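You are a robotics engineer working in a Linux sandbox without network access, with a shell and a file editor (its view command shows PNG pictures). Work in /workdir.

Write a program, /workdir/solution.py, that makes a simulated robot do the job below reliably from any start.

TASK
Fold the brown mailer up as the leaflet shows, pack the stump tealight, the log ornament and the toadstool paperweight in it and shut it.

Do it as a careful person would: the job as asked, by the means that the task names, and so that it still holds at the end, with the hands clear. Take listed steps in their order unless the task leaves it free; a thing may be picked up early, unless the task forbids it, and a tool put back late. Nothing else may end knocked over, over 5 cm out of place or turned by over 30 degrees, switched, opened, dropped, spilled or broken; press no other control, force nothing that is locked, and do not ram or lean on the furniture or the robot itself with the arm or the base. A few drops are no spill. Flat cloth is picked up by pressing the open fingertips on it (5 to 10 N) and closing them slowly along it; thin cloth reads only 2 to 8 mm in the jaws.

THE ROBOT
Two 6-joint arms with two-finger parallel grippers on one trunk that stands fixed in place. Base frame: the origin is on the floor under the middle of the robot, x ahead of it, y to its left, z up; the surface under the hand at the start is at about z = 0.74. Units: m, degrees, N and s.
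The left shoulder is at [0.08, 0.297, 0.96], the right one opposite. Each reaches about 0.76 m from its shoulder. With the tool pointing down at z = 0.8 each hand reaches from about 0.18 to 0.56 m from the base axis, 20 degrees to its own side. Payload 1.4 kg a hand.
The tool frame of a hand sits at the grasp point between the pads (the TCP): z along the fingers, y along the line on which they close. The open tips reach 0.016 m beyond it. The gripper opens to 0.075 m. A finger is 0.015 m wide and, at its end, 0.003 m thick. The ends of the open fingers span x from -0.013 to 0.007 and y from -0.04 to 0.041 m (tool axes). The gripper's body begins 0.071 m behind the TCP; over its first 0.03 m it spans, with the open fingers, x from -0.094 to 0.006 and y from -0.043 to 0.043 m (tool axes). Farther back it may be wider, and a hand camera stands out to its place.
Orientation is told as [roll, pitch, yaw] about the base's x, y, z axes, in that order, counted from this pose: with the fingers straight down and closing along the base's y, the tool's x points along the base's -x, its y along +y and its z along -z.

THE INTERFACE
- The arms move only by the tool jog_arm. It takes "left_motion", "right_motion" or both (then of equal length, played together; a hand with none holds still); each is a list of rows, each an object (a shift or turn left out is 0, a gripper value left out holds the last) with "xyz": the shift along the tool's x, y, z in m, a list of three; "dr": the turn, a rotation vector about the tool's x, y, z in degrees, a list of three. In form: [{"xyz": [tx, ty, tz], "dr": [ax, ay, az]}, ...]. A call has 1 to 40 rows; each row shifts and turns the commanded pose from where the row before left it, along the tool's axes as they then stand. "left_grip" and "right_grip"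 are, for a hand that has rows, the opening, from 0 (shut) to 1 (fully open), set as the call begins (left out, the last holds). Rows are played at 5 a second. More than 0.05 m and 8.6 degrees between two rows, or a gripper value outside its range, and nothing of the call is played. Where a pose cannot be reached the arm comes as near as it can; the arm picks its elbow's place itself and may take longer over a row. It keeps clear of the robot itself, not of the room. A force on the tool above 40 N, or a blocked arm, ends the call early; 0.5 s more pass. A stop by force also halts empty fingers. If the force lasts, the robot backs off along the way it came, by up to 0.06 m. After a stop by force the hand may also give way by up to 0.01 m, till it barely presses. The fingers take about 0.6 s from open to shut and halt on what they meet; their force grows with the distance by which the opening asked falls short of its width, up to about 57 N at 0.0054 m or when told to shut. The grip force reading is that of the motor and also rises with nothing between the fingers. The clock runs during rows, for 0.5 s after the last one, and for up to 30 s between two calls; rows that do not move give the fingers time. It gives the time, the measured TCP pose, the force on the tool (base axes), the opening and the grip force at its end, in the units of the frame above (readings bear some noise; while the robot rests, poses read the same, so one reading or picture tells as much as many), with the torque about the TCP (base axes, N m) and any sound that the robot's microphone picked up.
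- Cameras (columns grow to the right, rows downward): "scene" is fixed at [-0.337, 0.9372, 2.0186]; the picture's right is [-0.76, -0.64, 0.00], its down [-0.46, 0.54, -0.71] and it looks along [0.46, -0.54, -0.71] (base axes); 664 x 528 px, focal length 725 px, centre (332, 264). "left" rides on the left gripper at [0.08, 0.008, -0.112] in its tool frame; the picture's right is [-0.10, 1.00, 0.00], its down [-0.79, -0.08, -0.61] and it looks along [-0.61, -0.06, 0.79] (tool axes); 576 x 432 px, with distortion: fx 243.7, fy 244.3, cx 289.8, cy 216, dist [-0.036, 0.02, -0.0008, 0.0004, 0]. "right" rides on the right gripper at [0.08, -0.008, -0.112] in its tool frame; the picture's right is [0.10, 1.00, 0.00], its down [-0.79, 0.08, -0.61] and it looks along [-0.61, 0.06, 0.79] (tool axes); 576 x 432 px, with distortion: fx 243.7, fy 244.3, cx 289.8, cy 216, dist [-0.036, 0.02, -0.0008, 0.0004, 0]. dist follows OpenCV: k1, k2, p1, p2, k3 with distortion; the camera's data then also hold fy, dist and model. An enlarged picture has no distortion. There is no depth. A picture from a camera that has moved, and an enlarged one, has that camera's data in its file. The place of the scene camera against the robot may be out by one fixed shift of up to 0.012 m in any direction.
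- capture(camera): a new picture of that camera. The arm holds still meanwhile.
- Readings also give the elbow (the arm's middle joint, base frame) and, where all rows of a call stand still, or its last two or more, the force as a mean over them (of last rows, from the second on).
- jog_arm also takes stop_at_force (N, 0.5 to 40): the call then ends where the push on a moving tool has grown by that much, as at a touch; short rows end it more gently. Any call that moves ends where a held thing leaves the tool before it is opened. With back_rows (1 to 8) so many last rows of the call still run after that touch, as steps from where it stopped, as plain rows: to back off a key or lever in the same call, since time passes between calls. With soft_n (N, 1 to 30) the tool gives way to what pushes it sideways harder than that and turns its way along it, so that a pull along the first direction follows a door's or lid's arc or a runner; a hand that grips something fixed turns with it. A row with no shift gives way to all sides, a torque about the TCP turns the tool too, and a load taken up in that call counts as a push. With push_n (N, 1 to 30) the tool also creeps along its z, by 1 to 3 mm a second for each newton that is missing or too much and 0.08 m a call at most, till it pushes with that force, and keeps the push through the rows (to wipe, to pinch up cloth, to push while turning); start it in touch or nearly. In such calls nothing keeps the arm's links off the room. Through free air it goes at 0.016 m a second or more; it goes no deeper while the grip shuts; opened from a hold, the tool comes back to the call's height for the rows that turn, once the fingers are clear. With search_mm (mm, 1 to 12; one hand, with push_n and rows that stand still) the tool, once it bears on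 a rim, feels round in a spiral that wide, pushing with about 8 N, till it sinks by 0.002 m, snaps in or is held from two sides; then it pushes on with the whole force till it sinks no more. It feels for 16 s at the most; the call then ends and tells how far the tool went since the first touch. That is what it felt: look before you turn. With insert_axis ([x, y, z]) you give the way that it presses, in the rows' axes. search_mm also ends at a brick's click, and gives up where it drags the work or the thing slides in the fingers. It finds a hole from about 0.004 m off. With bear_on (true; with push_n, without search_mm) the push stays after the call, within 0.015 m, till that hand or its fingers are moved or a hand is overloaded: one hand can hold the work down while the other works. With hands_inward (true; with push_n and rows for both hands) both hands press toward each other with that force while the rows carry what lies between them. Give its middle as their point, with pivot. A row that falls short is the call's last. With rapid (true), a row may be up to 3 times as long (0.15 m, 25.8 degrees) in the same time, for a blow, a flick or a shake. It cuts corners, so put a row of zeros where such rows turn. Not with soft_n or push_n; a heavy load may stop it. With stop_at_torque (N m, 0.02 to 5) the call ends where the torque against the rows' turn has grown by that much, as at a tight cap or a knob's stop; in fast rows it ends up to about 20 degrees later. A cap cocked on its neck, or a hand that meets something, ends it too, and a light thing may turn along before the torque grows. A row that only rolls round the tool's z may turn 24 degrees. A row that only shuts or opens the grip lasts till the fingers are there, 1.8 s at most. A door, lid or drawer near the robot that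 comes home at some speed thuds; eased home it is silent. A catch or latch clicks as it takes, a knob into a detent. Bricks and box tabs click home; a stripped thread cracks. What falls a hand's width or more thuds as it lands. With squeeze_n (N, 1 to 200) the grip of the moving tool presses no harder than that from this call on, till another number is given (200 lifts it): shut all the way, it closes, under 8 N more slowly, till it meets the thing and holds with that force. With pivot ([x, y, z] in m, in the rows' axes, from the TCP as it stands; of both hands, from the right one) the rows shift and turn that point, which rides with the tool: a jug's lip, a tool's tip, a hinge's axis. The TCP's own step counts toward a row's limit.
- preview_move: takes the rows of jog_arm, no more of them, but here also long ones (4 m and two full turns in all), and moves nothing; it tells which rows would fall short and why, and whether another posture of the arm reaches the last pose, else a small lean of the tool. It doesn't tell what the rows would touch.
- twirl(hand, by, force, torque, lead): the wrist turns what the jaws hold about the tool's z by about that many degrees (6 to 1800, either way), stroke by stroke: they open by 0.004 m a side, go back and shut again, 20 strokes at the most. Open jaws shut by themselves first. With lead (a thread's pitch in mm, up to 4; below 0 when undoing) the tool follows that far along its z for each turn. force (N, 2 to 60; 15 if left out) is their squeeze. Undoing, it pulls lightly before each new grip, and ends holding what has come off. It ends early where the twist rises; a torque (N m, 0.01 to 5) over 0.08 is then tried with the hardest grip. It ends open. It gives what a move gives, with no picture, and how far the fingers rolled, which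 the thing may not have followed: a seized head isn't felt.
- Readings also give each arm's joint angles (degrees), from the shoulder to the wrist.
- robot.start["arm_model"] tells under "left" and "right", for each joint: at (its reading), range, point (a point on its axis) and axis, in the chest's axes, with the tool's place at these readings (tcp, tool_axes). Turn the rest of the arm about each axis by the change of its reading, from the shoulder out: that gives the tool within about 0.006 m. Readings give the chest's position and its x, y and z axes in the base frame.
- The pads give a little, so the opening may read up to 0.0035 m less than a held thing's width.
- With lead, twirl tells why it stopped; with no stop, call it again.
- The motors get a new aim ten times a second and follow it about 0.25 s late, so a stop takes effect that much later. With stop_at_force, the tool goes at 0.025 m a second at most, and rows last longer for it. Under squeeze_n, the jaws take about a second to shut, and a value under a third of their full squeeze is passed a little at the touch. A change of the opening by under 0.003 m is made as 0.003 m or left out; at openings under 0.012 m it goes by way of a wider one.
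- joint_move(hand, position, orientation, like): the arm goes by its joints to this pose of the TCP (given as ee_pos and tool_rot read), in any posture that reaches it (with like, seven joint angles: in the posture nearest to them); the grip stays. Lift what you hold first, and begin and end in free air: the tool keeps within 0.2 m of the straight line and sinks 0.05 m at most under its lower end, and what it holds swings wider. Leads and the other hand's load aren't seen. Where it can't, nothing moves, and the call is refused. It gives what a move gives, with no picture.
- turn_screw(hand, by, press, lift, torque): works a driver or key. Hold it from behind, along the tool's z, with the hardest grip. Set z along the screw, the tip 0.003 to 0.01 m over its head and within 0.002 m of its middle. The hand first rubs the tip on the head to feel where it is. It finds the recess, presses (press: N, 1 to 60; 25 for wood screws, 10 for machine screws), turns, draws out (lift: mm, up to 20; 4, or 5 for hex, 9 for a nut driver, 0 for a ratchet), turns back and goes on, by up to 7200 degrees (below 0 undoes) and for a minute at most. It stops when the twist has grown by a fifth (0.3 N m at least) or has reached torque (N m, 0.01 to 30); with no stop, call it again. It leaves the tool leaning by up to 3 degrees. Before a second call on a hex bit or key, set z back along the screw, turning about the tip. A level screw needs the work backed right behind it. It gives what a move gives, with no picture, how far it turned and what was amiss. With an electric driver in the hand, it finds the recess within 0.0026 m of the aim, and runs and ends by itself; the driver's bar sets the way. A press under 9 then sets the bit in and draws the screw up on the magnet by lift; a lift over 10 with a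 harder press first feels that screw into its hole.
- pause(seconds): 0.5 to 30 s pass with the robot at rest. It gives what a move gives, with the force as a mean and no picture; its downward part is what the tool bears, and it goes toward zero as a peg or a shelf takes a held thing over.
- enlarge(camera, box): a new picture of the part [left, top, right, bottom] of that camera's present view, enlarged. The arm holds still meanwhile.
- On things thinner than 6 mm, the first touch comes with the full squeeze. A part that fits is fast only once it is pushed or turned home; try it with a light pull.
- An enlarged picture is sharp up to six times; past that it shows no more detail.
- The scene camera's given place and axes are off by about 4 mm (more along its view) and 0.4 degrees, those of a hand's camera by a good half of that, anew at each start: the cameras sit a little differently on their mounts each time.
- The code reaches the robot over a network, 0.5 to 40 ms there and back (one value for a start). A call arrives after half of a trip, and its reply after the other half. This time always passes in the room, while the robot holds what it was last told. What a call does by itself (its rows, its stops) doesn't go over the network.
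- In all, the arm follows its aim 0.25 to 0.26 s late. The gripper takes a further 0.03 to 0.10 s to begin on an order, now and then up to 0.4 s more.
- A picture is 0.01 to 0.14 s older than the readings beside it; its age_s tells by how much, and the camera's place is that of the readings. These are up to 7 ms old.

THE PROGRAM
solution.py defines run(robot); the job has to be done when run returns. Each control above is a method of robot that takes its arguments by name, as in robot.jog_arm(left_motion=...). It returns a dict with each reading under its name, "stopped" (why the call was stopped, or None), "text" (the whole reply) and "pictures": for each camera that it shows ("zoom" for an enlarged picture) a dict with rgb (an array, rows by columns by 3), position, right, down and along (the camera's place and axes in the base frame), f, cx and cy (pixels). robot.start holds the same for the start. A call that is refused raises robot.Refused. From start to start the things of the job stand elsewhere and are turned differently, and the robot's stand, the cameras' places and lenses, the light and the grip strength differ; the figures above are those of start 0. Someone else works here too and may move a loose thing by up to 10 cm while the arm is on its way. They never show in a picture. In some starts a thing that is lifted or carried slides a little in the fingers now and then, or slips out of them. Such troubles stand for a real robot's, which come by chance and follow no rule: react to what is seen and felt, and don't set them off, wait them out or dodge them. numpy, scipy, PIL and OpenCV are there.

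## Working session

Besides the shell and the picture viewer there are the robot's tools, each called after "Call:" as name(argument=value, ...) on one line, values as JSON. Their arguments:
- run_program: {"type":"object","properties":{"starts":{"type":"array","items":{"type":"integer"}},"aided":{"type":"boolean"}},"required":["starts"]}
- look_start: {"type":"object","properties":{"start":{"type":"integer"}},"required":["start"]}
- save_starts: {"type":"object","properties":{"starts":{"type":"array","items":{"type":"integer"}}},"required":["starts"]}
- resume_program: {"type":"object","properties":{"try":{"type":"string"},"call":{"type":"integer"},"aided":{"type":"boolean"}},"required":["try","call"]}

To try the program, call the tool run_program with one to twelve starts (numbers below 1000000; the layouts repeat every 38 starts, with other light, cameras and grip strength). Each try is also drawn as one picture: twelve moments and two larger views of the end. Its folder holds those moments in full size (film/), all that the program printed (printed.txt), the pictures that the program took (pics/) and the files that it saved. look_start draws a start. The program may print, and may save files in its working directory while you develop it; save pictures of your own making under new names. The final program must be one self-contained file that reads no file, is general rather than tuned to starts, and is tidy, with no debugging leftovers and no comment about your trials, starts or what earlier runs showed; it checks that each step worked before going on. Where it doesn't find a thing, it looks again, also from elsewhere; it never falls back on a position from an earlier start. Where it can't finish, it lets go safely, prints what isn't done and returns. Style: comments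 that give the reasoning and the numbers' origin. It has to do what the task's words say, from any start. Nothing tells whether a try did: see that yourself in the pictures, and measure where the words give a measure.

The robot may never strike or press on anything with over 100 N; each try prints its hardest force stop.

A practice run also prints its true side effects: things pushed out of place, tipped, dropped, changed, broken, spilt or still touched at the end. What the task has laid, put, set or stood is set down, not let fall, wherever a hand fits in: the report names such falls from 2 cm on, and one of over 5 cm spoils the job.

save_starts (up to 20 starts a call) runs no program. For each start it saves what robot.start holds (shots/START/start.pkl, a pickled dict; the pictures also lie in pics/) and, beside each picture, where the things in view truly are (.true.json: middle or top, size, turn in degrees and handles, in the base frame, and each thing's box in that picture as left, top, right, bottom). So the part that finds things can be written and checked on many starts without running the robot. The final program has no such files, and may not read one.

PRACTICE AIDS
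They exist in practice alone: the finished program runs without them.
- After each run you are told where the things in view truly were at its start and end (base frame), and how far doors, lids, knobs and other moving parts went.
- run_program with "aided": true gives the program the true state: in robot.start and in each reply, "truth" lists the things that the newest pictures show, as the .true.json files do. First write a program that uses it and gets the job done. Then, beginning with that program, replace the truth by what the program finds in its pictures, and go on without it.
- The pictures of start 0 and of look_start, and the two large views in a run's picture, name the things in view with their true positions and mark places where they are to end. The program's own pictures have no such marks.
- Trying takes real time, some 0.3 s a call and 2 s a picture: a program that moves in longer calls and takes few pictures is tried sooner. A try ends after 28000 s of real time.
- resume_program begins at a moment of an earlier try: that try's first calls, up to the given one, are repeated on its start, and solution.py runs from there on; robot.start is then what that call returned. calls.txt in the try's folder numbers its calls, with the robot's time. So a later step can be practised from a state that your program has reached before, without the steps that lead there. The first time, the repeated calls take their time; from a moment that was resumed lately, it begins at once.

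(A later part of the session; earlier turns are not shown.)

```bash
cd /workdir; cat src/a_geom.py src/b_belief.py
```

```text
from contextlib import contextmanager, suppress
from functools import partial

import cv2
import numpy as np
from scipy.ndimage import gaussian_filter1d, map_coordinates
from scipy.spatial import cKDTree

# Lengths are in mm and angles in degrees everywhere but at the robot's interface.

# ------------------------------------------------------------------ rotations

UP = np.array([0., 0., 1.])
DOWNWARD = np.diag([-1., 1., -1.])      # the tool's axes at roll = pitch = yaw = 0


def turn(vector):
    """Rotation matrix of a rotation vector."""
    return cv2.Rodrigues(np.radians(np.asarray(vector, float)))[0]


def turn_vector(R):
    return np.degrees(cv2.Rodrigues(np.ascontiguousarray(R))[0][:, 0])


def rx(angle):
    return turn((angle, 0, 0))


def ry(angle):
    return turn((0, angle, 0))


def rz(angle):
    return turn((0, 0, angle))


def cos(angle):
    return np.cos(np.radians(angle))


def sin(angle):
    return np.sin(np.radians(angle))


def wrap(angle):
    return (angle + 180) % 360 - 180


def unit(v):
    return v / np.linalg.norm(v, axis=-1, keepdims=True)


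def cross(a, b):
    """np.cross for single vectors, without its overhead."""
    return np.array([a[1] * b[2] - a[2] * b[1], a[2] * b[0] - a[0] * b[2], a[0] * b[1] - a[1] * b[0]])


def attitude(yaw, lean=0, roll=0):
    """Tool axes. The fingers' fins point toward yaw and the camera sits opposite; lean
    swings the tips toward yaw, roll swings them toward yaw + 90."""
    return rz(yaw) @ rx(roll) @ ry(-lean) @ DOWNWARD


def blend(a, b, share):
    """The pose that lies this share of the way from a to b."""
    return a[0] + share * (b[0] - a[0]), a[1] @ turn(share * turn_vector(a[1].T @ b[1]))


# ------------------------------------------------------------------- the arms

HANDS = ('left', 'right')
SIDE = {'left': 1, 'right': -1}
# Link sizes and joint ranges are those of robot.start["arm_model"], the ranges less 2 degrees.
# The elbow is also kept bent: near full stretch it cannot follow its command.
WRIST = np.array([-44., 0., -166.3])    # where the last two axes meet, in the tool frame
UPPER_ARM, FOREARM, WRIST_LINK = 264., 252.3, 74.
JOINT_RANGE = np.array([[-145, 145], [-88, 118], [25, 175], [-88, 88], [-88, 88], [-118, 118]])


def joints(hand, p, R):
    """Angles, points and axes of the six joints for a tool pose; None if it is out of reach."""
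    wrist = p + R @ WRIST
    foot = np.array([60., 300. * SIDE[hand], 960.])
    swing = np.arctan2(wrist[1] - foot[1], wrist[0] - foot[0])
    out = np.array([np.cos(swing), np.sin(swing), 0.])
    across = np.array([-out[1], out[0], 0.])
    z = R[:, 2]
    link_pitch = np.arctan2(z @ out, z[2]) % (2 * np.pi)
    link = np.sin(link_pitch) * out + np.cos(link_pitch) * UP
    fifth = cross(link, across)
    shoulder, fourth = foot + 20 * out, wrist - WRIST_LINK * link
    span = fourth - shoulder
    length = np.linalg.norm(span)
    cosine = (UPPER_ARM ** 2 + length ** 2 - FOREARM ** 2) / (2 * UPPER_ARM * length)
    if abs(cosine) > 1:
        return None
    upper_pitch = np.arctan2(span @ out, span[2]) - np.arccos(cosine)
    elbow = shoulder + UPPER_ARM * (np.sin(upper_pitch) * out + np.cos(upper_pitch) * UP)
    fore = fourth - elbow
    fore_pitch = np.arctan2(fore @ out, fore[2]) % (2 * np.pi) + np.radians(13.76)   # the forearm's crank
    spin = np.arctan2(-R[:, 0] @ cross(z, fifth), -R[:, 0] @ fifth)
    angles = np.degrees([swing, upper_pitch, fore_pitch - upper_pitch, link_pitch - fore_pitch,
                         np.arcsin(np.clip(z @ across, -1, 1)), spin])
    return (angles, np.array([foot, shoulder, elbow, fourth, wrist, wrist]),
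            np.array([UP, across, across, across, fifth, z]))


def joint_margin(hand, p, R):
    """Degrees left to the nearest joint limit."""
    solution = joints(hand, p, R)
    if solution is None:
        return -99.
    return np.minimum(solution[0] - JOINT_RANGE[:, 0], JOINT_RANGE[:, 1] - solution[0]).min()


def block(x0, x1, y0, y1, z0, z1):
    return np.array([[x, y, z] for x in (x0, x1) for y in (y0, y1) for z in (z0, z1)], float)


def fingers(opening):
    """The fingers and their carrier as convex pieces in the tool frame."""
    def cut(side, z, x0, x1, thickness):
        return [[x, side * (opening / 2 + y), z] for x in (x0, x1) for y in (0, thickness)]
    pieces = [block(-94, 6, -43, 43, -92, -68)]
    for s in (1, -1):
        pieces.append(np.array(cut(s, 16, -7, 5, 2.5) + cut(s, -10, -28, 6, 7) + cut(s, -42, -58, 6, 19), float))
        pieces.append(np.array(cut(s, -42, -58, 6, 19) + cut(s, -58, -96, 6, 19) + cut(s, -68, -96, 6, 19), float))
    return pieces


def hand_points(opening):
    """Points all over the hand, its camera and its wrist in the tool frame."""
    pieces = fingers(opening) + [block(68, 105, -22, 22, -140, -100), block(-74, -14, -30, 30, -200, -92)]
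    return np.unique(np.concatenate([(piece[:, None] + piece[None]).reshape(-1, 3) / 2 for piece in pieces]), axis=0)


def off_chest(points):
    """Distance to the slab that carries the arms, as the scene camera shows it."""
    return np.linalg.norm(np.maximum(abs(points - (55, 0, 835)) - (122, 440, 30), 0), axis=-1).min()


# ----------------------------------------------------------------- the mailer

# The blank, measured on enlarged pictures of it lying flat. Its frame has the origin on the
# table under the middle of the base, u along the base's length and v toward the lid.
TABLE = 740.
CARD = 3.


def cut_blank():
    """name: (parent panel, a point of the crease, its axis, outline), parents first."""
    def symmetric(half):
        return half + [(-u, v) for u, v in half][::-1]
    ear = [(89.8, 56.5), (137, 56.5), (141, 60.5), (141, 95.5), (116, 110.5), (89.8, 110.5)]
    wing = [(82.2, 116), (90, 116), (98, 119.5), (106, 125), (119, 139), (133, 160), (133, 194), (82.2, 211)]
    outer = [(93.3, -55.3), (152.3, -55.3), (152.3, 55.3), (93.3, 55.3)]
    top = [(152.3, -52), (159, -51.5), (159, 51.5), (152.3, 52)]
    inner = [(159, -51.5), (217.5, -48.8), (217.5, 48.8), (159, 51.5)]
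    tuck = [(78, 218), (78, 249), (76.3, 257.4), (71.6, 264.6), (64.4, 269.3), (56, 271)]
    front = [(3.5, -103.5), (8, -107), (10, -113), (91.3, -113), (91.3, -54)]
    # The base has no crease of its own; its angle tells how far it is tipped up about the back one.
    panels = {'base': (None, (0, 54), (-1, 0), symmetric([(93.3, -54), (93.3, 54)])),
              'front': ('base', (0, -54), (-1, 0), symmetric(front)),
              'back': ('base', (0, 54), (1, 0), symmetric([(91.3, 54), (91.3, 113)])),
              'lid': ('back', (0, 113), (1, 0), symmetric([(82.5, 113), (82.5, 218)])),
              'tuck': ('lid', (0, 218), (1, 0), symmetric(tuck))}
    for end, s in (('+', 1), ('-', -1)):
        for name, parent, crease, outline, flip in (
                ('front ear', 'front', 89.8, ear, -1), ('back ear', 'back', 89.8, ear, 1),
                ('wing', 'lid', 82.2, wing, 1), ('outer', 'base', 93.3, outer, 1),
                ('top', 'outer' + end, 152.3, top, 1), ('inner', 'top' + end, 159, inner, 1)):
            panels[name + end] = (parent, (s * crease, 0), (0, -s), [(s * u, flip * v) for u, v in outline][::s * flip])
    return {name: (parent, np.array([*point, 0.]), np.array([*axis, 0.]), np.array(outline, float))
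            for name, (parent, point, axis, outline) in panels.items()}


PANELS = cut_blank()
CREASES = list(PANELS)
SLOTS = [np.array([(u - 2.2, v - 11), (u - 2.2, v + 11), (u + 2.2, v + 11), (u + 2.2, v - 11)])
         for u in (-87.3, 87.3) for v in (-28.5, 28.5)]


def fold(angles):
    """Per panel the (R, t) that carries a point of the flat blank's mid-plane into the mailer's frame."""
    placed = {}
    for name, (parent, point, axis, _) in PANELS.items():
        (R, t), Q = placed.get(parent, (np.eye(3), UP * CARD / 2)), turn(axis * angles.get(name, 0))
        placed[name] = R @ Q, R @ (point - Q @ point) + t
    return placed


def within(outline, points):
    a, b = outline[None], np.roll(outline, -1, 0)[None]
    x, y = points[:, :1], points[:, 1:2]
    with np.errstate(divide='ignore', invalid='ignore'):
        left_of = x < a[..., 0] + (y - a[..., 1]) * (b[..., 0] - a[..., 0]) / (b[..., 1] - a[..., 1])
    return (((a[..., 1] > y) != (b[..., 1] > y)) & left_of).sum(1) % 2 == 1


def rim(outline, step=4.):
    """Points along an anticlockwise outline, and the outward normal at each."""
    points, normals = [], []
    for a, b in zip(outline, np.roll(outline, -1, 0)):
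        count = max(1, round(np.linalg.norm(b - a) / step))
        points += [a + (b - a) * (i + .5) / count for i in range(count)]
        normals += [unit(b - a) @ [[0, -1], [1, 0]]] * count
    return np.array(points), np.array(normals)


def cut_edges():
    """Per panel, points on its cut edges with their outward normals."""
    edges = {}
    for name, (*_, outline) in PANELS.items():
        points, normals = rim(outline)
        cut = ~np.any([within(other[3], points + .6 * normals) for other in PANELS.values()], 0)
        if name.startswith('inner'):        # the tabs stand out of this edge
            cut &= ~((abs(points[:, 0]) > 217) & (abs(abs(points[:, 1]) - 29) < 12))
        parts = [(points[cut], normals[cut])] + [rim(slot) for slot in SLOTS if name == 'base']
        edges[name] = tuple(np.pad(np.concatenate(part), ((0, 0), (0, 1))) for part in zip(*parts))
    return edges


def face_points(outline, step=10):
    """Points all over a panel."""
    grid = np.stack(np.meshgrid(*map(np.arange, outline.min(0), outline.max(0), (step, step))), -1).reshape(-1, 2)
    return np.pad(np.r_[rim(outline, step)[0], grid[within(outline, grid)]], ((0, 0), (0, 1)))


EDGES = cut_edges()
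FACES = {name: face_points(outline) for name, (*_, outline) in PANELS.items()}


# ------------------------------------------------------------ the three things

def rings(*sections):
    """Points round the z axis, for each (radius, height)."""
    return np.array([[r * cos(a), r * sin(a), z] for r, z in sections for a in range(0, 360, 20)])


# Convex shapes as measured in the pictures, standing on z = 0. The log lies along x.
LOG, STUMP, TOADSTOOL = 'log ornament', 'stump tealight', 'toadstool paperweight'
SHAPES = {LOG: rings((10.3, -35), (10.3, 35)) @ ry(90) + 10 * UP,
          STUMP: rings((25.5, 0), (23, 20)),
          TOADSTOOL: rings((20, 0), (23, 6), (19, 14), (9, 20))}


# ------------------------------------------------- what is known of the errors

def tool_reading(reply, hand):
    roll, pitch, yaw = reply[hand + '_tool_rot']
    return np.array(reply[hand + '_ee_pos']) * 1000, rz(yaw) @ ry(pitch) @ rx(roll) @ DOWNWARD


def hinge_twist(point, axis):
    """(w, v) such that a point X moves by w x X + v for each degree about this axis."""
    return np.radians(np.r_[axis, cross(point, axis)])


class Belief:
    """A Gaussian over the arms' and cameras' errors, the mailer's place and its crease angles.

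    The hands lie several degrees off their readings, mostly through offsets of the joints and
    flex under the arm's weight. Every picture of the mailer, whose shape is known, measures that."""

    def __init__(self):
        terms = [('scene', 0, [5, 5, 7, .5, .5, .5]),           # shift and turn, as the cameras are specified
                 ('jitter', 0, [1] * 6),                        # what is left over, anew for each picture
                 ('mailer', 0, [300, 300, 180]),
                 ('creases', 0, [.2] * len(CREASES))]
        for hand in HANDS:
            terms += [(hand + ' offset', 0, [3] * 6),
                      (hand + ' flex', [0, .05, 0, .55, .75, 2], [.01, .1, .1, .3, .3, 1]),     # degrees per N m
                      (hand + ' foot', [0, 0, 0, 0, -.6, 0], [9, 7, 5, .4, .4, .01]),
                      (hand + ' mount', 0, [1.5, 1.5, 2.5, .2, .2, .2])]
        self.at, means, spreads = {}, [], []
        for name, mean, spread in terms:
            self.at[name] = slice(len(means), len(means) + len(spread))
            means += list(np.broadcast_to(mean, len(spread)))
            spreads += spread
        self.x, self.P = np.array(means, float), np.diag(np.square(spreads))

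    def index(self, crease):
        return self.at['creases'].start + CREASES.index(crease)

    def reset(self, where, mean, spread):
        """Forget these terms and start them anew."""
        where = np.atleast_1d(np.arange(len(self.x))[where])
        self.P[where, :] = self.P[:, where] = 0
        self.x[where], self.P[where, where] = mean, np.square(spread)

    def loosen(self, where, spread):
        where = np.atleast_1d(np.arange(len(self.x))[where])
        self.P[where, where] += np.square(spread)

    def angles(self, x=None):
        return dict(zip(CREASES, (self.x if x is None else x)[self.at['creases']]))

    def frame(self, x=None):
        """The mailer's (R, t) in the base frame."""
        cx, cy, yaw = (self.x if x is None else x)[self.at['mailer']]
        return rz(yaw), np.array([cx, cy, TABLE])

    def arm_error(self, hand, p, R, x):
        """The rigid motion (Q, t) from the read to the true hand, and its twists by the terms."""
        twists = np.zeros((len(x), 6))
        solution = joints(hand, p, R)
        if solution is None:
            return np.eye(3), np.zeros(3), twists
        _, points, axes = solution
        # The links' weights in N, where they act, and the last joint that carries each.
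        weights = ((14.4, points[1:3].mean(0), 1), (9.6, points[2:4].mean(0), 2), (4.6, points[3:5].mean(0), 3),
                   (3.9, points[4], 4), (7.4, p + R @ [-40, 0, -100], 5))
        foot = x[self.at[hand + ' foot']]
        Q = turn(foot[3:])
        t = points[0] - Q @ points[0] + foot[:3]
        twists[self.at[hand + ' foot']] = np.r_[np.eye(6)[3:], [hinge_twist(points[0], a) for a in np.eye(3)]]
        for j, (offset, flex) in enumerate(zip(x[self.at[hand + ' offset']], x[self.at[hand + ' flex']])):
            torque = sum(-w * cross(c - points[j], UP) @ axes[j] for w, c, last in weights if last >= j) / 1000
            twist = hinge_twist(Q @ points[j] + t, Q @ axes[j])
            twists[self.at[hand + ' offset'].start + j] = twist
            twists[self.at[hand + ' flex'].start + j] = twist * torque
            step = turn(axes[j] * (offset + flex * torque))
            Q, t = Q @ step, t + Q @ (points[j] - step @ points[j])
        return Q, t, twists

    def true_pose(self, hand, p, R):
        Q, t, _ = self.arm_error(hand, p, R, self.x)
        return Q @ p + t, Q @ R

    def read_pose(self, hand, p, R):
        """The reading at which the hand truly has this pose."""
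        guess = p, R
        for _ in range(4):
            Q, t, _ = self.arm_error(hand, *guess, self.x)
            guess = Q.T @ (p - t), Q.T @ R
        return guess

    def camera(self, view, x):
        """The true place and axes of a view's camera, and their twists by the terms."""
        if view.name == 'scene':
            Q, t, twists = np.eye(3), np.zeros(3), np.zeros((len(x), 6))
        else:
            Q, t, twists = self.arm_error(view.name, *view.tool, x)
        c, R = Q @ view.position + t, Q @ view.axes
        for term in ('scene' if view.name == 'scene' else view.name + ' mount', 'jitter'):
            error = x[self.at[term]]
            c, R = c + R @ error[:3], R @ turn(error[3:])
            twists[self.at[term]] = np.r_[np.c_[np.zeros((3, 3)), R.T], [hinge_twist(c, a) for a in R.T]]
        return c, R, twists

    def panels(self, x):
        """Per panel its (R, t) in the base frame and its twists by the terms."""
        M, origin = self.frame(x)
        slide = np.zeros((len(x), 6))
        slide[self.at['mailer']] = [*np.eye(6)[3:5], hinge_twist(origin, UP)]
        placed = {}
        for name, (R, t) in fold(self.angles(x)).items():
            R, t = M @ R, M @ t + origin
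            parent, point, axis, _ = PANELS[name]
            twists = (placed[parent][2] if parent else slide).copy()
            twists[self.index(name)] = hinge_twist(R @ point + t, R @ axis)
            placed[name] = R, t, twists
        return placed
```

```bash
cd /workdir; cat src/c_vision.py
```

```text
# -------------------------------------------------------------------- pictures

class View:
    """One picture with its camera's data."""

    def __init__(self, name, picture, reply):
        self.name, self.rgb = name, picture['rgb']
        self.height, self.width = self.rgb.shape[:2]
        self.focal = np.array([picture['f'], picture.get('fy', picture['f'])])
        self.centre = np.array([picture['cx'], picture['cy']])
        self.distortion = picture.get('dist', (0, 0, 0, 0))
        self.position = np.array(picture['position']) * 1000
        U, _, V = np.linalg.svd(np.stack([picture['right'], picture['down'], picture['along']], 1))
        self.axes = U @ V
        # Card is brown. Red less blue is linear in the light, so it places an edge without bias;
        # their ratio ignores shadows, so it tells regions apart.
        colour = self.rgb.astype(np.float32)
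        self.warmth = colour[..., 0] - colour[..., 2]
        smooth = cv2.GaussianBlur(colour, (0, 0), 1.5) + 4
        self.hue = np.log(smooth[..., 0] / smooth[..., 2])
        self.hidden = np.zeros((self.height, self.width), np.uint8)
        if name != 'scene':
            self.tool = p, R = tool_reading(reply, name)
            for piece in fingers(reply[name + '_width'] * 1000):
                self.hide(piece @ R.T + p, self.position, self.axes, 4)

    def redness(self):
        """About 0 for card, wood and grey, and well above for the toadstool's cap."""
        colour = np.log(cv2.GaussianBlur(self.rgb.astype(np.float32), (0, 0), 1) + 4)
        return colour[..., 0] + colour[..., 2] - 2 * colour[..., 1]

    def pixels(self, local):
        """Pixels of points given in the camera's axes."""
        depth = np.maximum(local[..., 2], 10)
        x, y = local[..., 0] / depth, local[..., 1] / depth
        k1, k2, p1, p2 = self.distortion[:4]
        r2 = np.minimum(x * x + y * y, 4)
        gain = 1 + k1 * r2 + k2 * r2 * r2
        bent = [x * gain + 2 * p1 * x * y + p2 * (r2 + 2 * x * x), y * gain + p1 * (r2 + 2 * y * y) + 2 * p2 * x * y]
        return np.stack(bent, -1) * self.focal + self.centre

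    def hide(self, piece, c, R, margin):
        """Mark the pixels that a convex piece covers, widened by a margin in mm."""
        local = (piece - c) @ R
        if local[:, 2].max() > 10:
            hull = cv2.convexHull(self.pixels(local).clip(-9000, 9000).astype(np.int32))
            cv2.fillConvexPoly(self.hidden, hull, 1)
            cv2.polylines(self.hidden, [hull], True, 1, 1 + int(2 * margin * self.focal[0] / max(local[:, 2].max(), 100)))

    def shows(self, uv):
        """Which pixels lie in the picture and are not covered by the robot."""
        inside = (uv > 3).all(-1) & (uv[..., 0] < self.width - 4) & (uv[..., 1] < self.height - 4)
        return inside & (self.lookup(self.hidden, uv) == 0)

    def lookup(self, image, uv):
        return image[(uv[..., 1] + .5).astype(int).clip(0, self.height - 1),
                     (uv[..., 0] + .5).astype(int).clip(0, self.width - 1)]


def card_hits(placed, c, points, skip):
    """Along the rays from c through the points (at 1), the nearest hit on a panel other than skip."""
    nearest = np.full(len(points), np.inf)
    for name, (R, t, _) in placed.items():
        eye, rays = (c - t) @ R, (points - c) @ R
        with np.errstate(divide='ignore', invalid='ignore'):
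            reach = -eye[2] / rays[:, 2]
        outline = PANELS[name][3]
        spot = eye[:2] + np.nan_to_num(reach, posinf=0, neginf=0)[:, None] * rays[:, :2]
        hit = (reach > 0) & (skip != name) & (spot > outline.min(0)).all(1) & (spot < outline.max(0)).all(1)
        hit[hit] = within(outline, spot[hit])
        nearest[hit] = np.minimum(nearest[hit], reach[hit])
    return nearest


class Outline:
    """The mailer's edges as a view should show them, given the terms x."""

    def __init__(self, belief, view, x):
        c, axes, camera_twists = belief.camera(view, x)
        placed = belief.panels(x)
        points, normals, tangents, names = [], [], [], []
        for name, (R, t, _) in placed.items():
            p, n = EDGES[name]
            facing = UP * np.sign((c - t) @ R[:, 2])        # take the rim of the face that is seen
            points.append((p + facing * CARD / 2) @ R.T + t)
            normals.append(n @ R.T)
            tangents.append(np.cross(n, UP) @ R.T)
            names += [name] * len(p)
        points, normals, tangents = map(np.concatenate, (points, normals, tangents))
        names = np.array(names)
        local = (points - c) @ axes
        uv = view.pixels(local)
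        seen = view.shows(uv) & (local[:, 2] > 20)
        behind = np.full(len(points), np.inf)
        behind[seen] = card_hits(placed, c, points[seen] + 1.5 * normals[seen], names[seen])
        gap = (behind - 1) * np.linalg.norm(local, axis=1)
        seen &= gap > -1
        points, normals, tangents, local = points[seen], normals[seen], tangents[seen], local[seen]
        self.uv, self.names = uv[seen], names[seen]
        self.on_card = np.isfinite(behind[seen])
        self.along = unit(view.pixels(local + tangents @ axes) - self.uv)
        self.out = self.along @ [[0, -1], [1, 0]]
        self.out *= np.sign(((view.pixels(local + normals @ axes) - self.uv) * self.out).sum(1))[:, None]
        # Where the dark cut face is turned to the camera, the picture darkens outward whatever lies behind.
        self.either_way = self.on_card & ((unit(c - points) * normals).sum(1) < .25)
        # Pixels by which each point moves for a unit of each term.
        self.shift = np.zeros((len(points), 2, len(x)))
        for k in (0, 1):
            slope = np.stack([view.pixels(local + .5 * a)[:, k] - view.pixels(local - .5 * a)[:, k] for a in axes], 1)
            wrench = np.c_[np.cross(points, slope), slope]
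            for name, (*_, twists) in placed.items():
                mine = self.names == name
                self.shift[mine, k] = wrench[mine] @ (twists - camera_twists).T
        self.slope = np.einsum('ik,ikn->in', self.out, self.shift)

    def spread(self, P):
        """How far the edges may lie from their expected place, in pixels."""
        return np.sqrt(((self.slope @ P) * self.slope).sum(1))

    def search(self, view, reach):
        """Offsets of the edges found across the outline within reach pixels, and their weights."""
        image = cv2.GaussianBlur(view.warmth, (0, 0), max(.7, reach / 10))
        steps = np.arange(-reach, reach + .1, .5)
        spots = self.uv[:, None] + self.out[:, None] * steps[None, :, None]
        profile = sum(map_coordinates(image, (spots + k * self.along[:, None]).T[::-1], order=1, mode='nearest').T
                      for k in (-1.5, 0, 1.5))
        drop = -gaussian_filter1d(profile, 1.2, axis=1, order=1)
        drop[self.either_way] = abs(drop[self.either_way])
        rows = np.arange(len(drop))
        best = np.argmax(drop * np.exp(-.5 * (steps / reach) ** 2), 1).clip(1, len(steps) - 2)
        before, peak, after = (drop[rows, best + k] for k in (-1, 0, 1))
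        offset = steps[best] + .5 * np.clip(.5 * (before - after) / np.minimum(before - 2 * peak + after, -1e-6), -1, 1)
        strong = max(np.percentile(peak, 70), 1e-3) * np.where(self.on_card, .4, .8)
        return offset, np.clip(peak / strong, 0, 1) ** 2


def lock_on(belief, view, x, rng):
    """Find the outline roughly: try guesses drawn from the belief and narrow down on the best."""
    P = belief.P
    for _ in range(8):
        outline = Outline(belief, view, x)
        free = np.flatnonzero(~outline.on_card)[::2]
        if len(free) < 15:
            break
        band = np.percentile(outline.spread(P), 70)
        if band < 2:
            break
        values, vectors = np.linalg.eigh(P)
        guesses = rng.standard_normal((1200, len(x))) @ (vectors * np.sqrt(values.clip(0))).T
        guesses[0] = 0
        uv = outline.uv[free] + (guesses @ outline.shift[free].reshape(-1, len(x)).T).reshape(len(guesses), -1, 2)
        step = outline.out[free] * np.clip(band / 2, 3, 14)
        contrast = view.lookup(view.hue, uv - step) - view.lookup(view.hue, uv + step)
        score = (np.clip(contrast / .6, -1, 1) * view.shows(uv)).sum(1)
        best = guesses[np.argsort(-score)[:40]]
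        # Keep only what moves the outline, so that unseen terms stay at their means.
        J = outline.slope[free]
        gain = np.linalg.solve(np.linalg.inv(belief.P) + J.T @ J / len(free) * 25, J.T @ J / len(free) * 25)
        x = belief.x + gain @ (x + best[:10].mean(0) - belief.x)
        P = .6 * np.cov(best.T) + .12 * P
    return x


def fit_outline(belief, view, x, reaches):
    """Iterated Kalman update on the outline's edges. Returns the terms, their covariance, the
    outline and for each of its points how well the picture bears it out (0 to 1)."""
    prior = np.linalg.inv(belief.P)
    for reach in reaches:
        outline = Outline(belief, view, x)
        if len(outline.uv) < 20:
            return None
        offset, strength = outline.search(view, reach)
        J, step = outline.slope, np.zeros(len(x))
        tolerance = max(.7, reach / 5)
        for _ in range(6):
            support = strength / (1 + ((offset - J @ step) / (1.5 * tolerance)) ** 2) ** 2
            weight = support / (1.2 * tolerance) ** 2
            information = prior + J.T @ (J * weight[:, None])
            step = np.linalg.solve(information, J.T @ (weight * offset) + prior @ (belief.x - x))
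        x = x + step
    return x, np.linalg.inv(information), outline, support


def table_map(belief, view, image, grid, z=TABLE):
    """An image as it falls on a level plane, sampled at the grid's (x, y), and where it is seen."""
    c, R, _ = belief.camera(view, belief.x)
    local = (np.dstack([grid, np.full(grid.shape[:2], z)]) - c) @ R
    uv = view.pixels(local).astype(np.float32)
    return cv2.remap(image, uv[..., 0], uv[..., 1], cv2.INTER_LINEAR), view.shows(uv) & (local[..., 2] > 20)


def find_blank(belief, view):
    """The flat blank's (x, y, yaw) and the share of its outline that the view bears out."""
    cell, half = 4., 72
    grid = np.stack(np.meshgrid(np.arange(-100, 960, cell), np.arange(-640, 680, cell), indexing='ij'), -1)
    hue, seen = table_map(belief, view, view.hue, grid, TABLE + CARD)
    points, normals = (np.concatenate([edges[k] for edges in EDGES.values()])[:, :2] for k in (0, 1))
    free = ~np.any([within(panel[3], points + 8 * normals) for panel in PANELS.values()], 0)
    points, normals = points[free][::2], normals[free][::2]
    # Contrast across the outline for 24 directions, so that trying a place is a sum of shifted maps.
    contrast = []
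    for direction in range(0, 360, 15):
        dx, dy = round(2 * cos(direction)), round(2 * sin(direction))
        inner, outer = (np.roll(hue, (s * dx, s * dy), (0, 1)) for s in (1, -1))
        contrast.append(np.clip((inner - outer) / .6, -1, 1) * seen)
    rows, columns = hue.shape[0] - 2 * half, hue.shape[1] - 2 * half
    best = (-1, None)
    for yaw in range(-180, 180, 3):
        R = rz(yaw)[:2, :2]
        corners = np.round(points @ R.T / cell).astype(int) + half
        turned = normals @ R.T
        directions = np.round(np.degrees(np.arctan2(turned[:, 1], turned[:, 0])) / 15).astype(int) % 24
        score = sum(contrast[d][i:i + rows, j:j + columns] for (i, j), d in zip(corners.clip(0, 2 * half), directions))
        i, j = np.unravel_index(score.argmax(), score.shape)
        best = max(best, (score[i, j] / len(points), (*grid[i + half, j + half], yaw)))
    return best[1], best[0]


# ----------------------------------------------------------------- silhouettes

CELL = 5.
GRID = np.stack(np.meshgrid(np.arange(100, 950, CELL), np.arange(-750, 750, CELL), indexing='ij'), -1)
HUE_STEP = .72      # from the table to the card; a colour cast shifts both alike


def disc(radius):
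    cells = np.arange(-(radius // CELL), radius // CELL + 1) * CELL
    return (np.hypot(*np.meshgrid(cells, cells)) <= radius).astype(np.uint8)


def climb(score, x, steps):
    """The nearest maximum of score, by trying each of the steps either way, ever smaller."""
    best = score(x)
    for scale in (8, 4, 2, 1):
        for _ in range(12):
            before = best
            for step in np.r_[steps, -steps]:
                trial = score(x + scale * step)
                if trial > best:
                    best, x = trial, x + scale * step
            if best == before:
                break
    return x


def laid(points, place):
    """Points of a thing's own frame in the base frame, for the thing at (x, y, yaw) on the table."""
    return points @ rz(place[2]).T + (*place[:2], TABLE)


def card_outlines(place, angles):
    return [laid(PANELS[name][3] @ R[:, :2].T + t, place) for name, (R, t) in fold(angles).items()]


def card_points(place, angles):
    return laid(np.concatenate([FACES[name] @ R.T + t for name, (R, t) in fold(angles).items()]), place)


class Sight:
    """A view read by regions. Unlike edges, these lead back from far off and tell a flap that
    stands from one that lies; so regions serve to find and to check, and edges to measure."""

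    def __init__(self, belief, view, card_hue, table=None):
        self.view = view
        self.eye, self.axes, _ = belief.camera(view, belief.x)
        # The tone is 0 for the table and 1 for card. The grey robot and the white leaflet lie between
        # and count neither way; nor does what lies off the table, where floor and wall look like card.
        self.tone = 1 + (view.hue - card_hue) / HUE_STEP
        self.valid = view.hidden == 0
        if table is not None:
            self.valid &= self.mask([table]) > 0
        self.evidence = (np.interp(self.tone, (.2, .35, .5, .7), (-1, 0, 0, 1)) * self.valid).astype(np.float32)

    def pixels(self, points):
        return self.view.pixels((points - self.eye) @ self.axes)

    def mask(self, outlines, convex=False):
        mask = np.zeros_like(self.view.hidden)
        for outline in outlines:
            corners = (16 * self.pixels(outline)).clip(-1e6, 1e6).astype(np.int32)
            cv2.fillPoly(mask, [cv2.convexHull(corners) if convex else corners], 1, shift=4)
        return mask

    def scale(self, point):
        """mm per pixel at a point."""
        return np.linalg.norm(point - self.eye) / self.view.focal[0]

    def cover(self, outlines, convex=False):
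        """The pixels of card less those of table that the outlines cover."""
        mask = self.mask(outlines, convex)
        return cv2.mean(self.evidence, mask)[0] * cv2.countNonZero(mask)

    def on_grid(self, image, z=0):
        """An image as it falls on the cells of GRID at this height, and which cells it shows from above 25 degrees."""
        points = np.dstack([GRID, np.full(GRID.shape[:2], TABLE + z)])
        uv = self.pixels(points)
        seen = self.view.shows(uv) & ((points - self.eye) @ self.axes[:, 2] > 20) & (unit(self.eye - points)[..., 2] > sin(25))
        return self.view.lookup(image, uv), seen


def card_hue(belief, view):
    """The card's hue in a view that the belief fits; the upper part, as an arm may cover some of it."""
    sight = Sight(belief, view, 0)
    card = sight.mask(card_outlines(belief.x[belief.at['mailer']], belief.angles())) > 0
    return np.percentile(view.hue[card & sight.valid], 70) - .01


def map_table(sights, place):
    """From views of the blank at place: the table top's outline, and for each y of GRID the x at which
    the free top ends, at the leaflet's foot or else at the wall."""
    bare = np.zeros(GRID.shape[:2], np.uint8)
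    for sight in sights:
        tone, seen = sight.on_grid(sight.tone)
        bare |= seen & (tone < .2)
    bare = cv2.morphologyEx(bare, cv2.MORPH_OPEN, disc(10))
    blank = np.zeros_like(bare)
    for outline in card_outlines(place, {}):
        cv2.fillPoly(blank, [np.round((outline[:, :2] - GRID[0, 0]) / CELL)[:, ::-1].astype(np.int32)], 1)
    # Close the holes that the blank and the things leave; other blue things in the room stay apart.
    labels = cv2.connectedComponents(cv2.morphologyEx(bare | blank, cv2.MORPH_CLOSE, disc(45), borderValue=0))[1]
    top = labels == np.median(labels[blank > 0])
    corners = cv2.convexHull(GRID[top & (bare > 0)].astype(np.float32))[:, 0]
    outline = np.pad(rim(corners.astype(float), 20)[0], ((0, 0), (0, 1)), constant_values=TABLE)
    return outline, np.where(~top & (GRID[..., 0] > 520), GRID[..., 0], GRID[-1, 0, 0]).min(0)


def find_things(sight, mailer):
    """name: (quality, (x, y, yaw)) for the things that a view shows on the table beside the mailer's outlines."""
    view = sight.view
    known = sight.valid & (cv2.dilate(sight.mask(mailer), np.ones((7, 7))) == 0)
    sight.evidence = sight.evidence * known
    # Each thing fills a disc of 8 mm radius, and none reaches a ring of 50 mm.
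    evidence, seen = sight.on_grid(sight.evidence, 10)
    core, around = (cv2.filter2D(evidence * seen, -1, kernel / kernel.sum()) for kernel in (disc(8), disc(55) - np.pad(disc(45), 2)))
    promise = np.where((core > .5) & (around < -.3), core - around, 0)
    found = {}
    for _ in range(8):
        if promise.max() == 0:
            break
        spot = GRID[np.unravel_index(promise.argmax(), promise.shape)]
        promise[np.linalg.norm(GRID - spot, axis=-1) < 40] = 0
        fits = {name: fit_thing(sight, known, name, spot) for name in SHAPES}
        name = max(fits, key=lambda name: fits[name][0])
        if name != LOG and fits[name][0] > 0:       # the two round ones differ by their colour
            inside = sight.mask([laid(SHAPES[name], fits[name][1])], True) > 0
            name = TOADSTOOL if np.median(view.redness()[inside]) > .35 else STUMP
        if fits[name][0] > found.get(name, (.55,))[0]:
            found[name] = fits[name]
    return found


def fit_thing(sight, known, name, spot):
    """How well a thing's silhouette stands out from the table near spot (1 at best), and its place."""
    def cover(place):
        return sight.cover([laid(SHAPES[name], place)], True)
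    place = max((np.r_[spot, yaw] for yaw in range(0, 180 if name == LOG else 1, 20)), key=cover)
    place = climb(cover, place, np.diag([.8, .8, 1.5])[:3 if name == LOG else 2])
    inside = sight.mask([laid(SHAPES[name], place)], True)
    width = 2 * round(8 / sight.scale(np.r_[spot, TABLE])) + 1
    border = (cv2.dilate(inside, np.ones((width, width))) > inside) & known
    if sight.view.shows(sight.pixels(laid(SHAPES[name], place))).mean() < .8 or not border.any():
        return 0, place
    return (sight.evidence[inside > 0].mean() - sight.evidence[border].mean()) / 2, place
```

```bash
cd /workdir; cat src/d_motion.py src/e_watch.py
```

```text
# ---------------------------------------------------------------------- motion

class Failed(Exception):
    """A step that could not be done."""


class Missed(Exception):
    """An attempt that went wrong on the way: a move was stopped, or the fingers are empty."""


# Degrees by which each joint gives way to 1 N m, servo and structure together.
GIVE = np.array([.7, .75, .7, 4.3, 4.5, 5.5])
# Points of the hand in the tool frame. The tips touch a surface about 2 mm before their nominal 16.
TIP = np.array([0., 0., 18.])


def lifted(pose, height):
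    return pose[0] + height * UP, pose[1]


def pressing(hand, pose, point, force):
    """The command under which the soft arm stands at pose while this point of the tool exerts force."""
    p, R = pose
    solution = joints(hand, p, R)
    if solution is None:
        return pose
    contact = p + R @ point
    for give, pivot, axis in list(zip(GIVE, *solution[1:]))[::-1]:
        Q = turn(axis * give * (axis @ cross(contact - pivot, force)) / 1000)
        p, R = pivot + Q @ (p - pivot), Q @ R
    return p, R


class Rig:
    """The robot, commanded in true poses."""

    def __init__(self, robot):
        self.robot, self.reply = robot, robot.start
        self.belief = Belief()
        self.scene0 = robot.start.get('pictures', {}).get('scene')
        self.rng = np.random.default_rng(0)
        self.command = {hand: tool_reading(self.reply, hand) for hand in HANDS}    # the robot keeps this between calls
        self.goal = {hand: self.pose(hand) for hand in HANDS}
        self.trim = {hand: np.zeros(3) for hand in HANDS}
        self.clicks = 0

    def pose(self, hand):
        return self.belief.true_pose(hand, *tool_reading(self.reply, hand))

    def force(self, hand):
        return np.array(self.reply.get(hand + '_mean force', self.reply[hand + '_contact_force']))

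    def opening(self, hand):
        return self.reply[hand + '_width'] * 1000

    def move(self, paths, step=40, swing=8, grip=None, rest=0, **options):
        """Take the hands through their lists of poses, in step with each other. step and swing are the
        mm and degrees of a row, which lasts 0.2 s; grip gives openings in mm."""
        grip = grip or {}
        hands = [hand for hand in HANDS if hand in paths or hand in grip]
        dense = {hand: [self.goal[hand]] for hand in hands}
        for k in range(max([len(path) for path in paths.values()], default=0)):
            legs = {hand: (dense[hand][-1], paths[hand][k] if k < len(paths.get(hand, ())) else dense[hand][-1])
                    for hand in hands}
            count = max(max(np.linalg.norm(b[0] - a[0]) / step, np.linalg.norm(turn_vector(a[1].T @ b[1])) / swing)
                        for a, b in legs.values())
            count = max(1, int(np.ceil(count - .01)))
            for hand, (a, b) in legs.items():
                dense[hand] += [blend(a, b, (i + 1) / count) for i in range(count)]
        rows = {}
        for hand in hands:
            rows[hand] = self.rows(hand, dense[hand], hand in paths) + [{'xyz': [0, 0, 0]}] * rest
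            rows[hand] = rows[hand] or [{'xyz': [0, 0, 0]}]
        for first in range(0, len(rows[hands[0]]), 40):
            call = {hand + '_motion': rows[hand][first:first + 40] for hand in hands}
            call.update({hand + '_grip': width / 75 for hand, width in grip.items()})
            self.reply = self.robot.jog_arm(**call, **options)
            self.clicks += self.reply['text'].partition('heard:')[2].count('click')
            if self.reply['stopped'] or 'out of reach' in self.reply['text']:
                for hand in hands:
                    self.resync(hand)
                raise Missed

    def rows(self, hand, poses, moving):
        """Rows through the poses after the first. What the belief has changed since the last call,
        and with it the reading that belongs to the first pose, is spread over them."""
        if not moving:
            return [{'xyz': [0, 0, 0]}] * (len(poses) - 1)
        readings = [self.belief.read_pose(hand, p + self.trim[hand], R) for p, R in poses]
        p, R = self.command[hand]
        shift, twist = p - readings[0][0], turn_vector(R @ readings[0][1].T)
        rows = []
        for k, (q, Q) in enumerate(readings[1:], 1):
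            left = max(0, 1 - k / min(len(poses) - 1, 6))
            q, Q = q + left * shift, turn(left * twist) @ Q
            move, spin = R.T @ (q - p), turn_vector(R.T @ Q)
            # A row may not exceed 50 mm or 8.6 degrees; what is cut off goes into the next.
            move, spin = move * min(1, 49 / (np.linalg.norm(move) + 1e-9)), spin * min(1, 8.55 / (np.linalg.norm(spin) + 1e-9))
            rows.append({'xyz': (move / 1000).tolist(), 'dr': spin.tolist()})
            p, R = p + R @ move, R @ turn(spin)
        self.command[hand], self.goal[hand] = (p, R), poses[-1]
        return rows

    def resync(self, hand):
        """After a stop, or a row that fell short, the robot's commanded pose is where the hand stands."""
        self.command[hand], self.goal[hand] = tool_reading(self.reply, hand), self.pose(hand)
        self.trim[hand] = np.zeros(3)

    def steer(self, hand, pose, tip, force, tolerance=3., reach=30., tries=2, others=None, **options):
        """Bring a point of the tool to its place in pose while it exerts about this force. Friction in
        the joints and the creases leaves it up to 25 mm behind; it then aims that much farther, up to
        reach. Returns by how much it still misses."""
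        (W, _), mirror = self.bench(), np.array([1, SIDE[hand], 1])
        tip, command = mirror * tip, pressing(hand, pose, mirror * tip, W @ (mirror * force))
        paths = {hand: [command], **(others or {})}
        for attempt in range(tries + 1):
            self.move(paths, **options)
            p, R = self.pose(hand)
            miss = pose[0] + pose[1] @ tip - p - R @ tip
            if np.linalg.norm(miss) < tolerance or attempt == tries:
                return np.linalg.norm(miss)
            self.trim[hand] = (self.trim[hand] + miss).clip(-reach, reach)
            paths, options = {hand: [command]}, {}

    def pinch(self, hand, squeeze, least, most, rest=5):
        """Shut the fingers and make sure, by their opening in mm, that they hold what they should."""
        self.move({}, grip={hand: 0}, rest=rest, squeeze_n=squeeze)
        if not least < self.opening(hand) < most:
            raise Missed

    def relax(self, *hands):
        """Drop what steer has added, over the first rows of the next move."""
        for hand in hands:
            self.trim[hand] = np.zeros(3)

    def look(self, camera, box=None):
        if box is None:
            picture = self.robot.capture(camera=camera)['pictures'][camera]
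        else:
            picture = self.robot.enlarge(camera=camera, box=box)['pictures']['zoom']
        return View(camera, picture, self.reply)

    def scene_box(self, centre, radius):
        """The part of the scene picture that holds a ball around centre."""
        view = View('scene', self.scene0, self.reply)
        c, R, _ = self.belief.camera(view, self.belief.x)
        local = (centre - c) @ R
        half = np.minimum(view.focal[0] * radius / local[2] * np.array([view.width / view.height, 1]), view.centre)
        middle = np.clip(view.pixels(local), half, 2 * view.centre - half)
        return [int(k) for k in (*(middle - half), *(middle + half))]

    def observe(self, view, jitter=1., need=.45):
        """Update the belief from a view, if that bears out enough of the outline. Returns that share."""
        belief = self.belief
        belief.reset(belief.at['jitter'], 0, jitter * np.array([.3, .3, .3, .07, .07, .07]) * (.2 if view.name == 'scene' else 1))
        x = lock_on(belief, view, belief.x.copy(), self.rng)
        fit = fit_outline(belief, view, x, (10, 7, 5, 4, 3, 3))
        if fit is None:
            return 0
        x, P, outline, support = fit
        share = np.mean(support > .2)
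        self.last_fit = outline, support, belief.x.copy(), x
        if share >= need:
            belief.x, belief.P = x, P
        return share

    def place(self, point, R=None):
        """A point, or a pose, of the mailer's frame in the base frame."""
        M, origin = self.belief.frame()
        point = M @ np.asarray(point, float) + origin
        return point if R is None else (point, M @ R)

    def bench(self):
        """The mailer's frame, turned by quarters to lie nearest to the base frame."""
        M, origin = self.belief.frame()
        return M @ rz(-90 * round(self.belief.x[self.belief.at['mailer']][2] / 90)), origin

    def at(self, hand, ahead, out, z, yaw=0, lean=0, roll=0, tip=TIP, force=None):
        """A pose at the mailer, told alike for both hands: ahead is away from the robot and out toward
        the hand's own side. yaw turns the fins inward, roll swings the tips inward. tip is the point of
        the tool that goes to the place, its y outward; force (ahead, out, up) is what it exerts there."""
        W, origin = self.bench()
        mirror = np.array([1, SIDE[hand], 1])
        R = W @ attitude(-SIDE[hand] * yaw, lean, -SIDE[hand] * roll)
        pose = origin + W @ (mirror * (ahead, out, z)) - R @ (mirror * tip), R
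        return pose if force is None else pressing(hand, pose, mirror * tip, W @ (mirror * force))

    def spot(self, hand, tip=TIP):
        """Where a point of the tool is, as (ahead, out, z)."""
        (W, origin), (p, R) = self.bench(), self.pose(hand)
        mirror = np.array([1, SIDE[hand], 1])
        return mirror * (W.T @ (p + R @ (mirror * tip) - origin))


# --------------------------------------------------------------------- looking

# Hand poses as (x, y to the hand's own side, height, inward yaw, lean, inward roll).
# Round the blank, in attitudes like those of the work, to measure the arms' errors:
CALIBRATION = ((-40, 160, 130, 45, 0, 0), (30, 160, 70, 95, 0, -20), (-20, 140, 60, 80, 25, 15),
               (-50, 140, 70, 30, 25, -25), (-40, 90, 70, -15, 10, 25), (10, 130, 60, 5, -5, -5))
# High over the table's sides. Between them, these show it all to the hands' cameras and the scene camera:
LOOKOUTS = ((300, 400, 210, 20, 0, 0), (380, 340, 240, -25, 20, 0), (420, 270, 240, 25, 35, 0), (330, 290, 230, 70, 10, 0))


class Watcher(Rig):
    """The robot with what it has seen of the table, the mailer and the three things."""

    def __init__(self, robot):
        super().__init__(robot)
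        self.hues, self.things = {}, {}
        self.table = self.rear = None

    @property
    def mailer(self):
        return self.belief.x[self.belief.at['mailer']].copy()

    def angle(self, crease):
        return self.belief.x[self.belief.index(crease)]

    def expect(self, angles, spread=6):
        """Tell the belief how a move should have left these creases."""
        for crease, angle in angles.items():
            self.belief.reset(self.belief.index(crease), angle, spread)

    def both_to(self, x, y, z, yaw, lean, roll, origin=(0, 0)):
        self.move({hand: [(np.r_[origin, TABLE] + (x, y * side, z), attitude(-yaw * side, lean, -roll * side))]
                   for hand, side in SIDE.items()}, grip={hand: 0 for hand in HANDS})

    def sight(self, view):
        return Sight(self.belief, view, self.hues[view.name], self.table)

    def calibrate(self):
        """Find the blank and measure the arms' errors on it."""
        for lookout in LOOKOUTS:
            self.belief = belief = Belief()
            self.both_to(*lookout)
            view = self.look('scene')
            (x, y, yaw), share = find_blank(belief, view)
            if share < .4:
                continue
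            belief.reset(belief.at['mailer'], (x, y, wrap(yaw + 90) - 90), [12, 12, 2])
            self.observe(view)
            close = self.look('scene', self.scene_box(self.place((0, 70, 0)), 230))
            self.observe(close)
            hues = {'scene': [card_hue(belief, close)], 'left': [], 'right': []}
            origin = self.place((0, 50, 0))[:2].clip((390, -40), (420, 50))
            for pose in CALIBRATION:
                self.both_to(*pose, origin)
                for hand in HANDS:
                    view = self.look(hand)
                    if self.observe(view) >= .45:
                        hues[hand].append(card_hue(belief, view))
            if all(len(hues[hand]) >= 4 for hand in HANDS):
                self.hues = {camera: np.median(values) for camera, values in hues.items()}
                return
        raise Failed('find the flat mailer')

    def explore(self):
        """Map the table and find the three things."""
        views = []
        for lookout in LOOKOUTS[::-1]:
            self.both_to(*lookout)
            views += [self.look(camera) for camera in ('scene', *HANDS)]
        self.table, self.rear = map_table([self.sight(view) for view in views], self.mailer)
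        self.note_things(views)
        for name in SHAPES:
            if name not in self.things and not self.search(name):
                raise Failed('find the ' + name)

    def note_things(self, views):
        """Take each thing's place from the view that shows it best. Returns the names of those seen."""
        outlines, best = card_outlines(self.mailer, self.belief.angles()), {}
        for view in views:
            for name, (quality, place) in find_things(self.sight(view), outlines).items():
                if quality > best.get(name, 0):
                    best[name], self.things[name] = quality, place
        return list(best)

    def search(self, name):
        """Look for a thing all over the table. False if it is nowhere."""
        for lookout in LOOKOUTS:
            self.both_to(*lookout)
            if name in self.note_things([self.look(camera) for camera in ('scene', *HANDS)]):
                return True
        return False

    def measure(self, *doubtful, hands=HANDS):
        """Update the mailer's place and creases from the scene camera and these hands' cameras. The
        doubtful creases may stand anyhow; those in a tuple have turned alike. Returns the views."""
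        belief = self.belief
        views = [self.look('scene', self.scene_box(self.place((0, 40, 40)), 260))] + [self.look(hand) for hand in hands]
        sights = [self.sight(view) for view in views]
        areas = [sight.scale(self.place((0, 0, 0))) ** 2 for sight in sights]
        terms = np.eye(len(belief.x))
        slides = terms[belief.at['mailer']] * [[1], [1], [.5]]
        groups = [[belief.index(crease) for crease in np.atleast_1d(group)] for group in doubtful]

        def cover(x):
            outlines = card_outlines(x[belief.at['mailer']], belief.angles(x))
            surprise = abs(x - belief.x)[belief.at['creases']].sum()
            return sum(sight.cover(outlines) * area for sight, area in zip(sights, areas)) - 3 * surprise      # mm2

        x = climb(cover, belief.x, slides)
        for group in groups:
            least = -36 if 'ear' in CREASES[group[0] - belief.at['creases'].start] else 0
            x = max([x] + [np.where(terms[group].any(0), angle, x) for angle in range(least, 109, 9)], key=cover)
        x = climb(cover, x, np.r_[slides, [terms[group].sum(0) for group in groups] or slides[:0]])
        belief.reset(belief.at['mailer'], x[belief.at['mailer']], [4, 4, 1.5])
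        for crease, angle in belief.angles().items():
            if abs(angle) > 3:          # a crease that was bent has some 20 degrees of play
                belief.loosen(belief.index(crease), 1.5)
        for group in groups:
            belief.reset(group, x[group], 4)
        for view in views:
            self.observe(view, need=.3)
        return views
```

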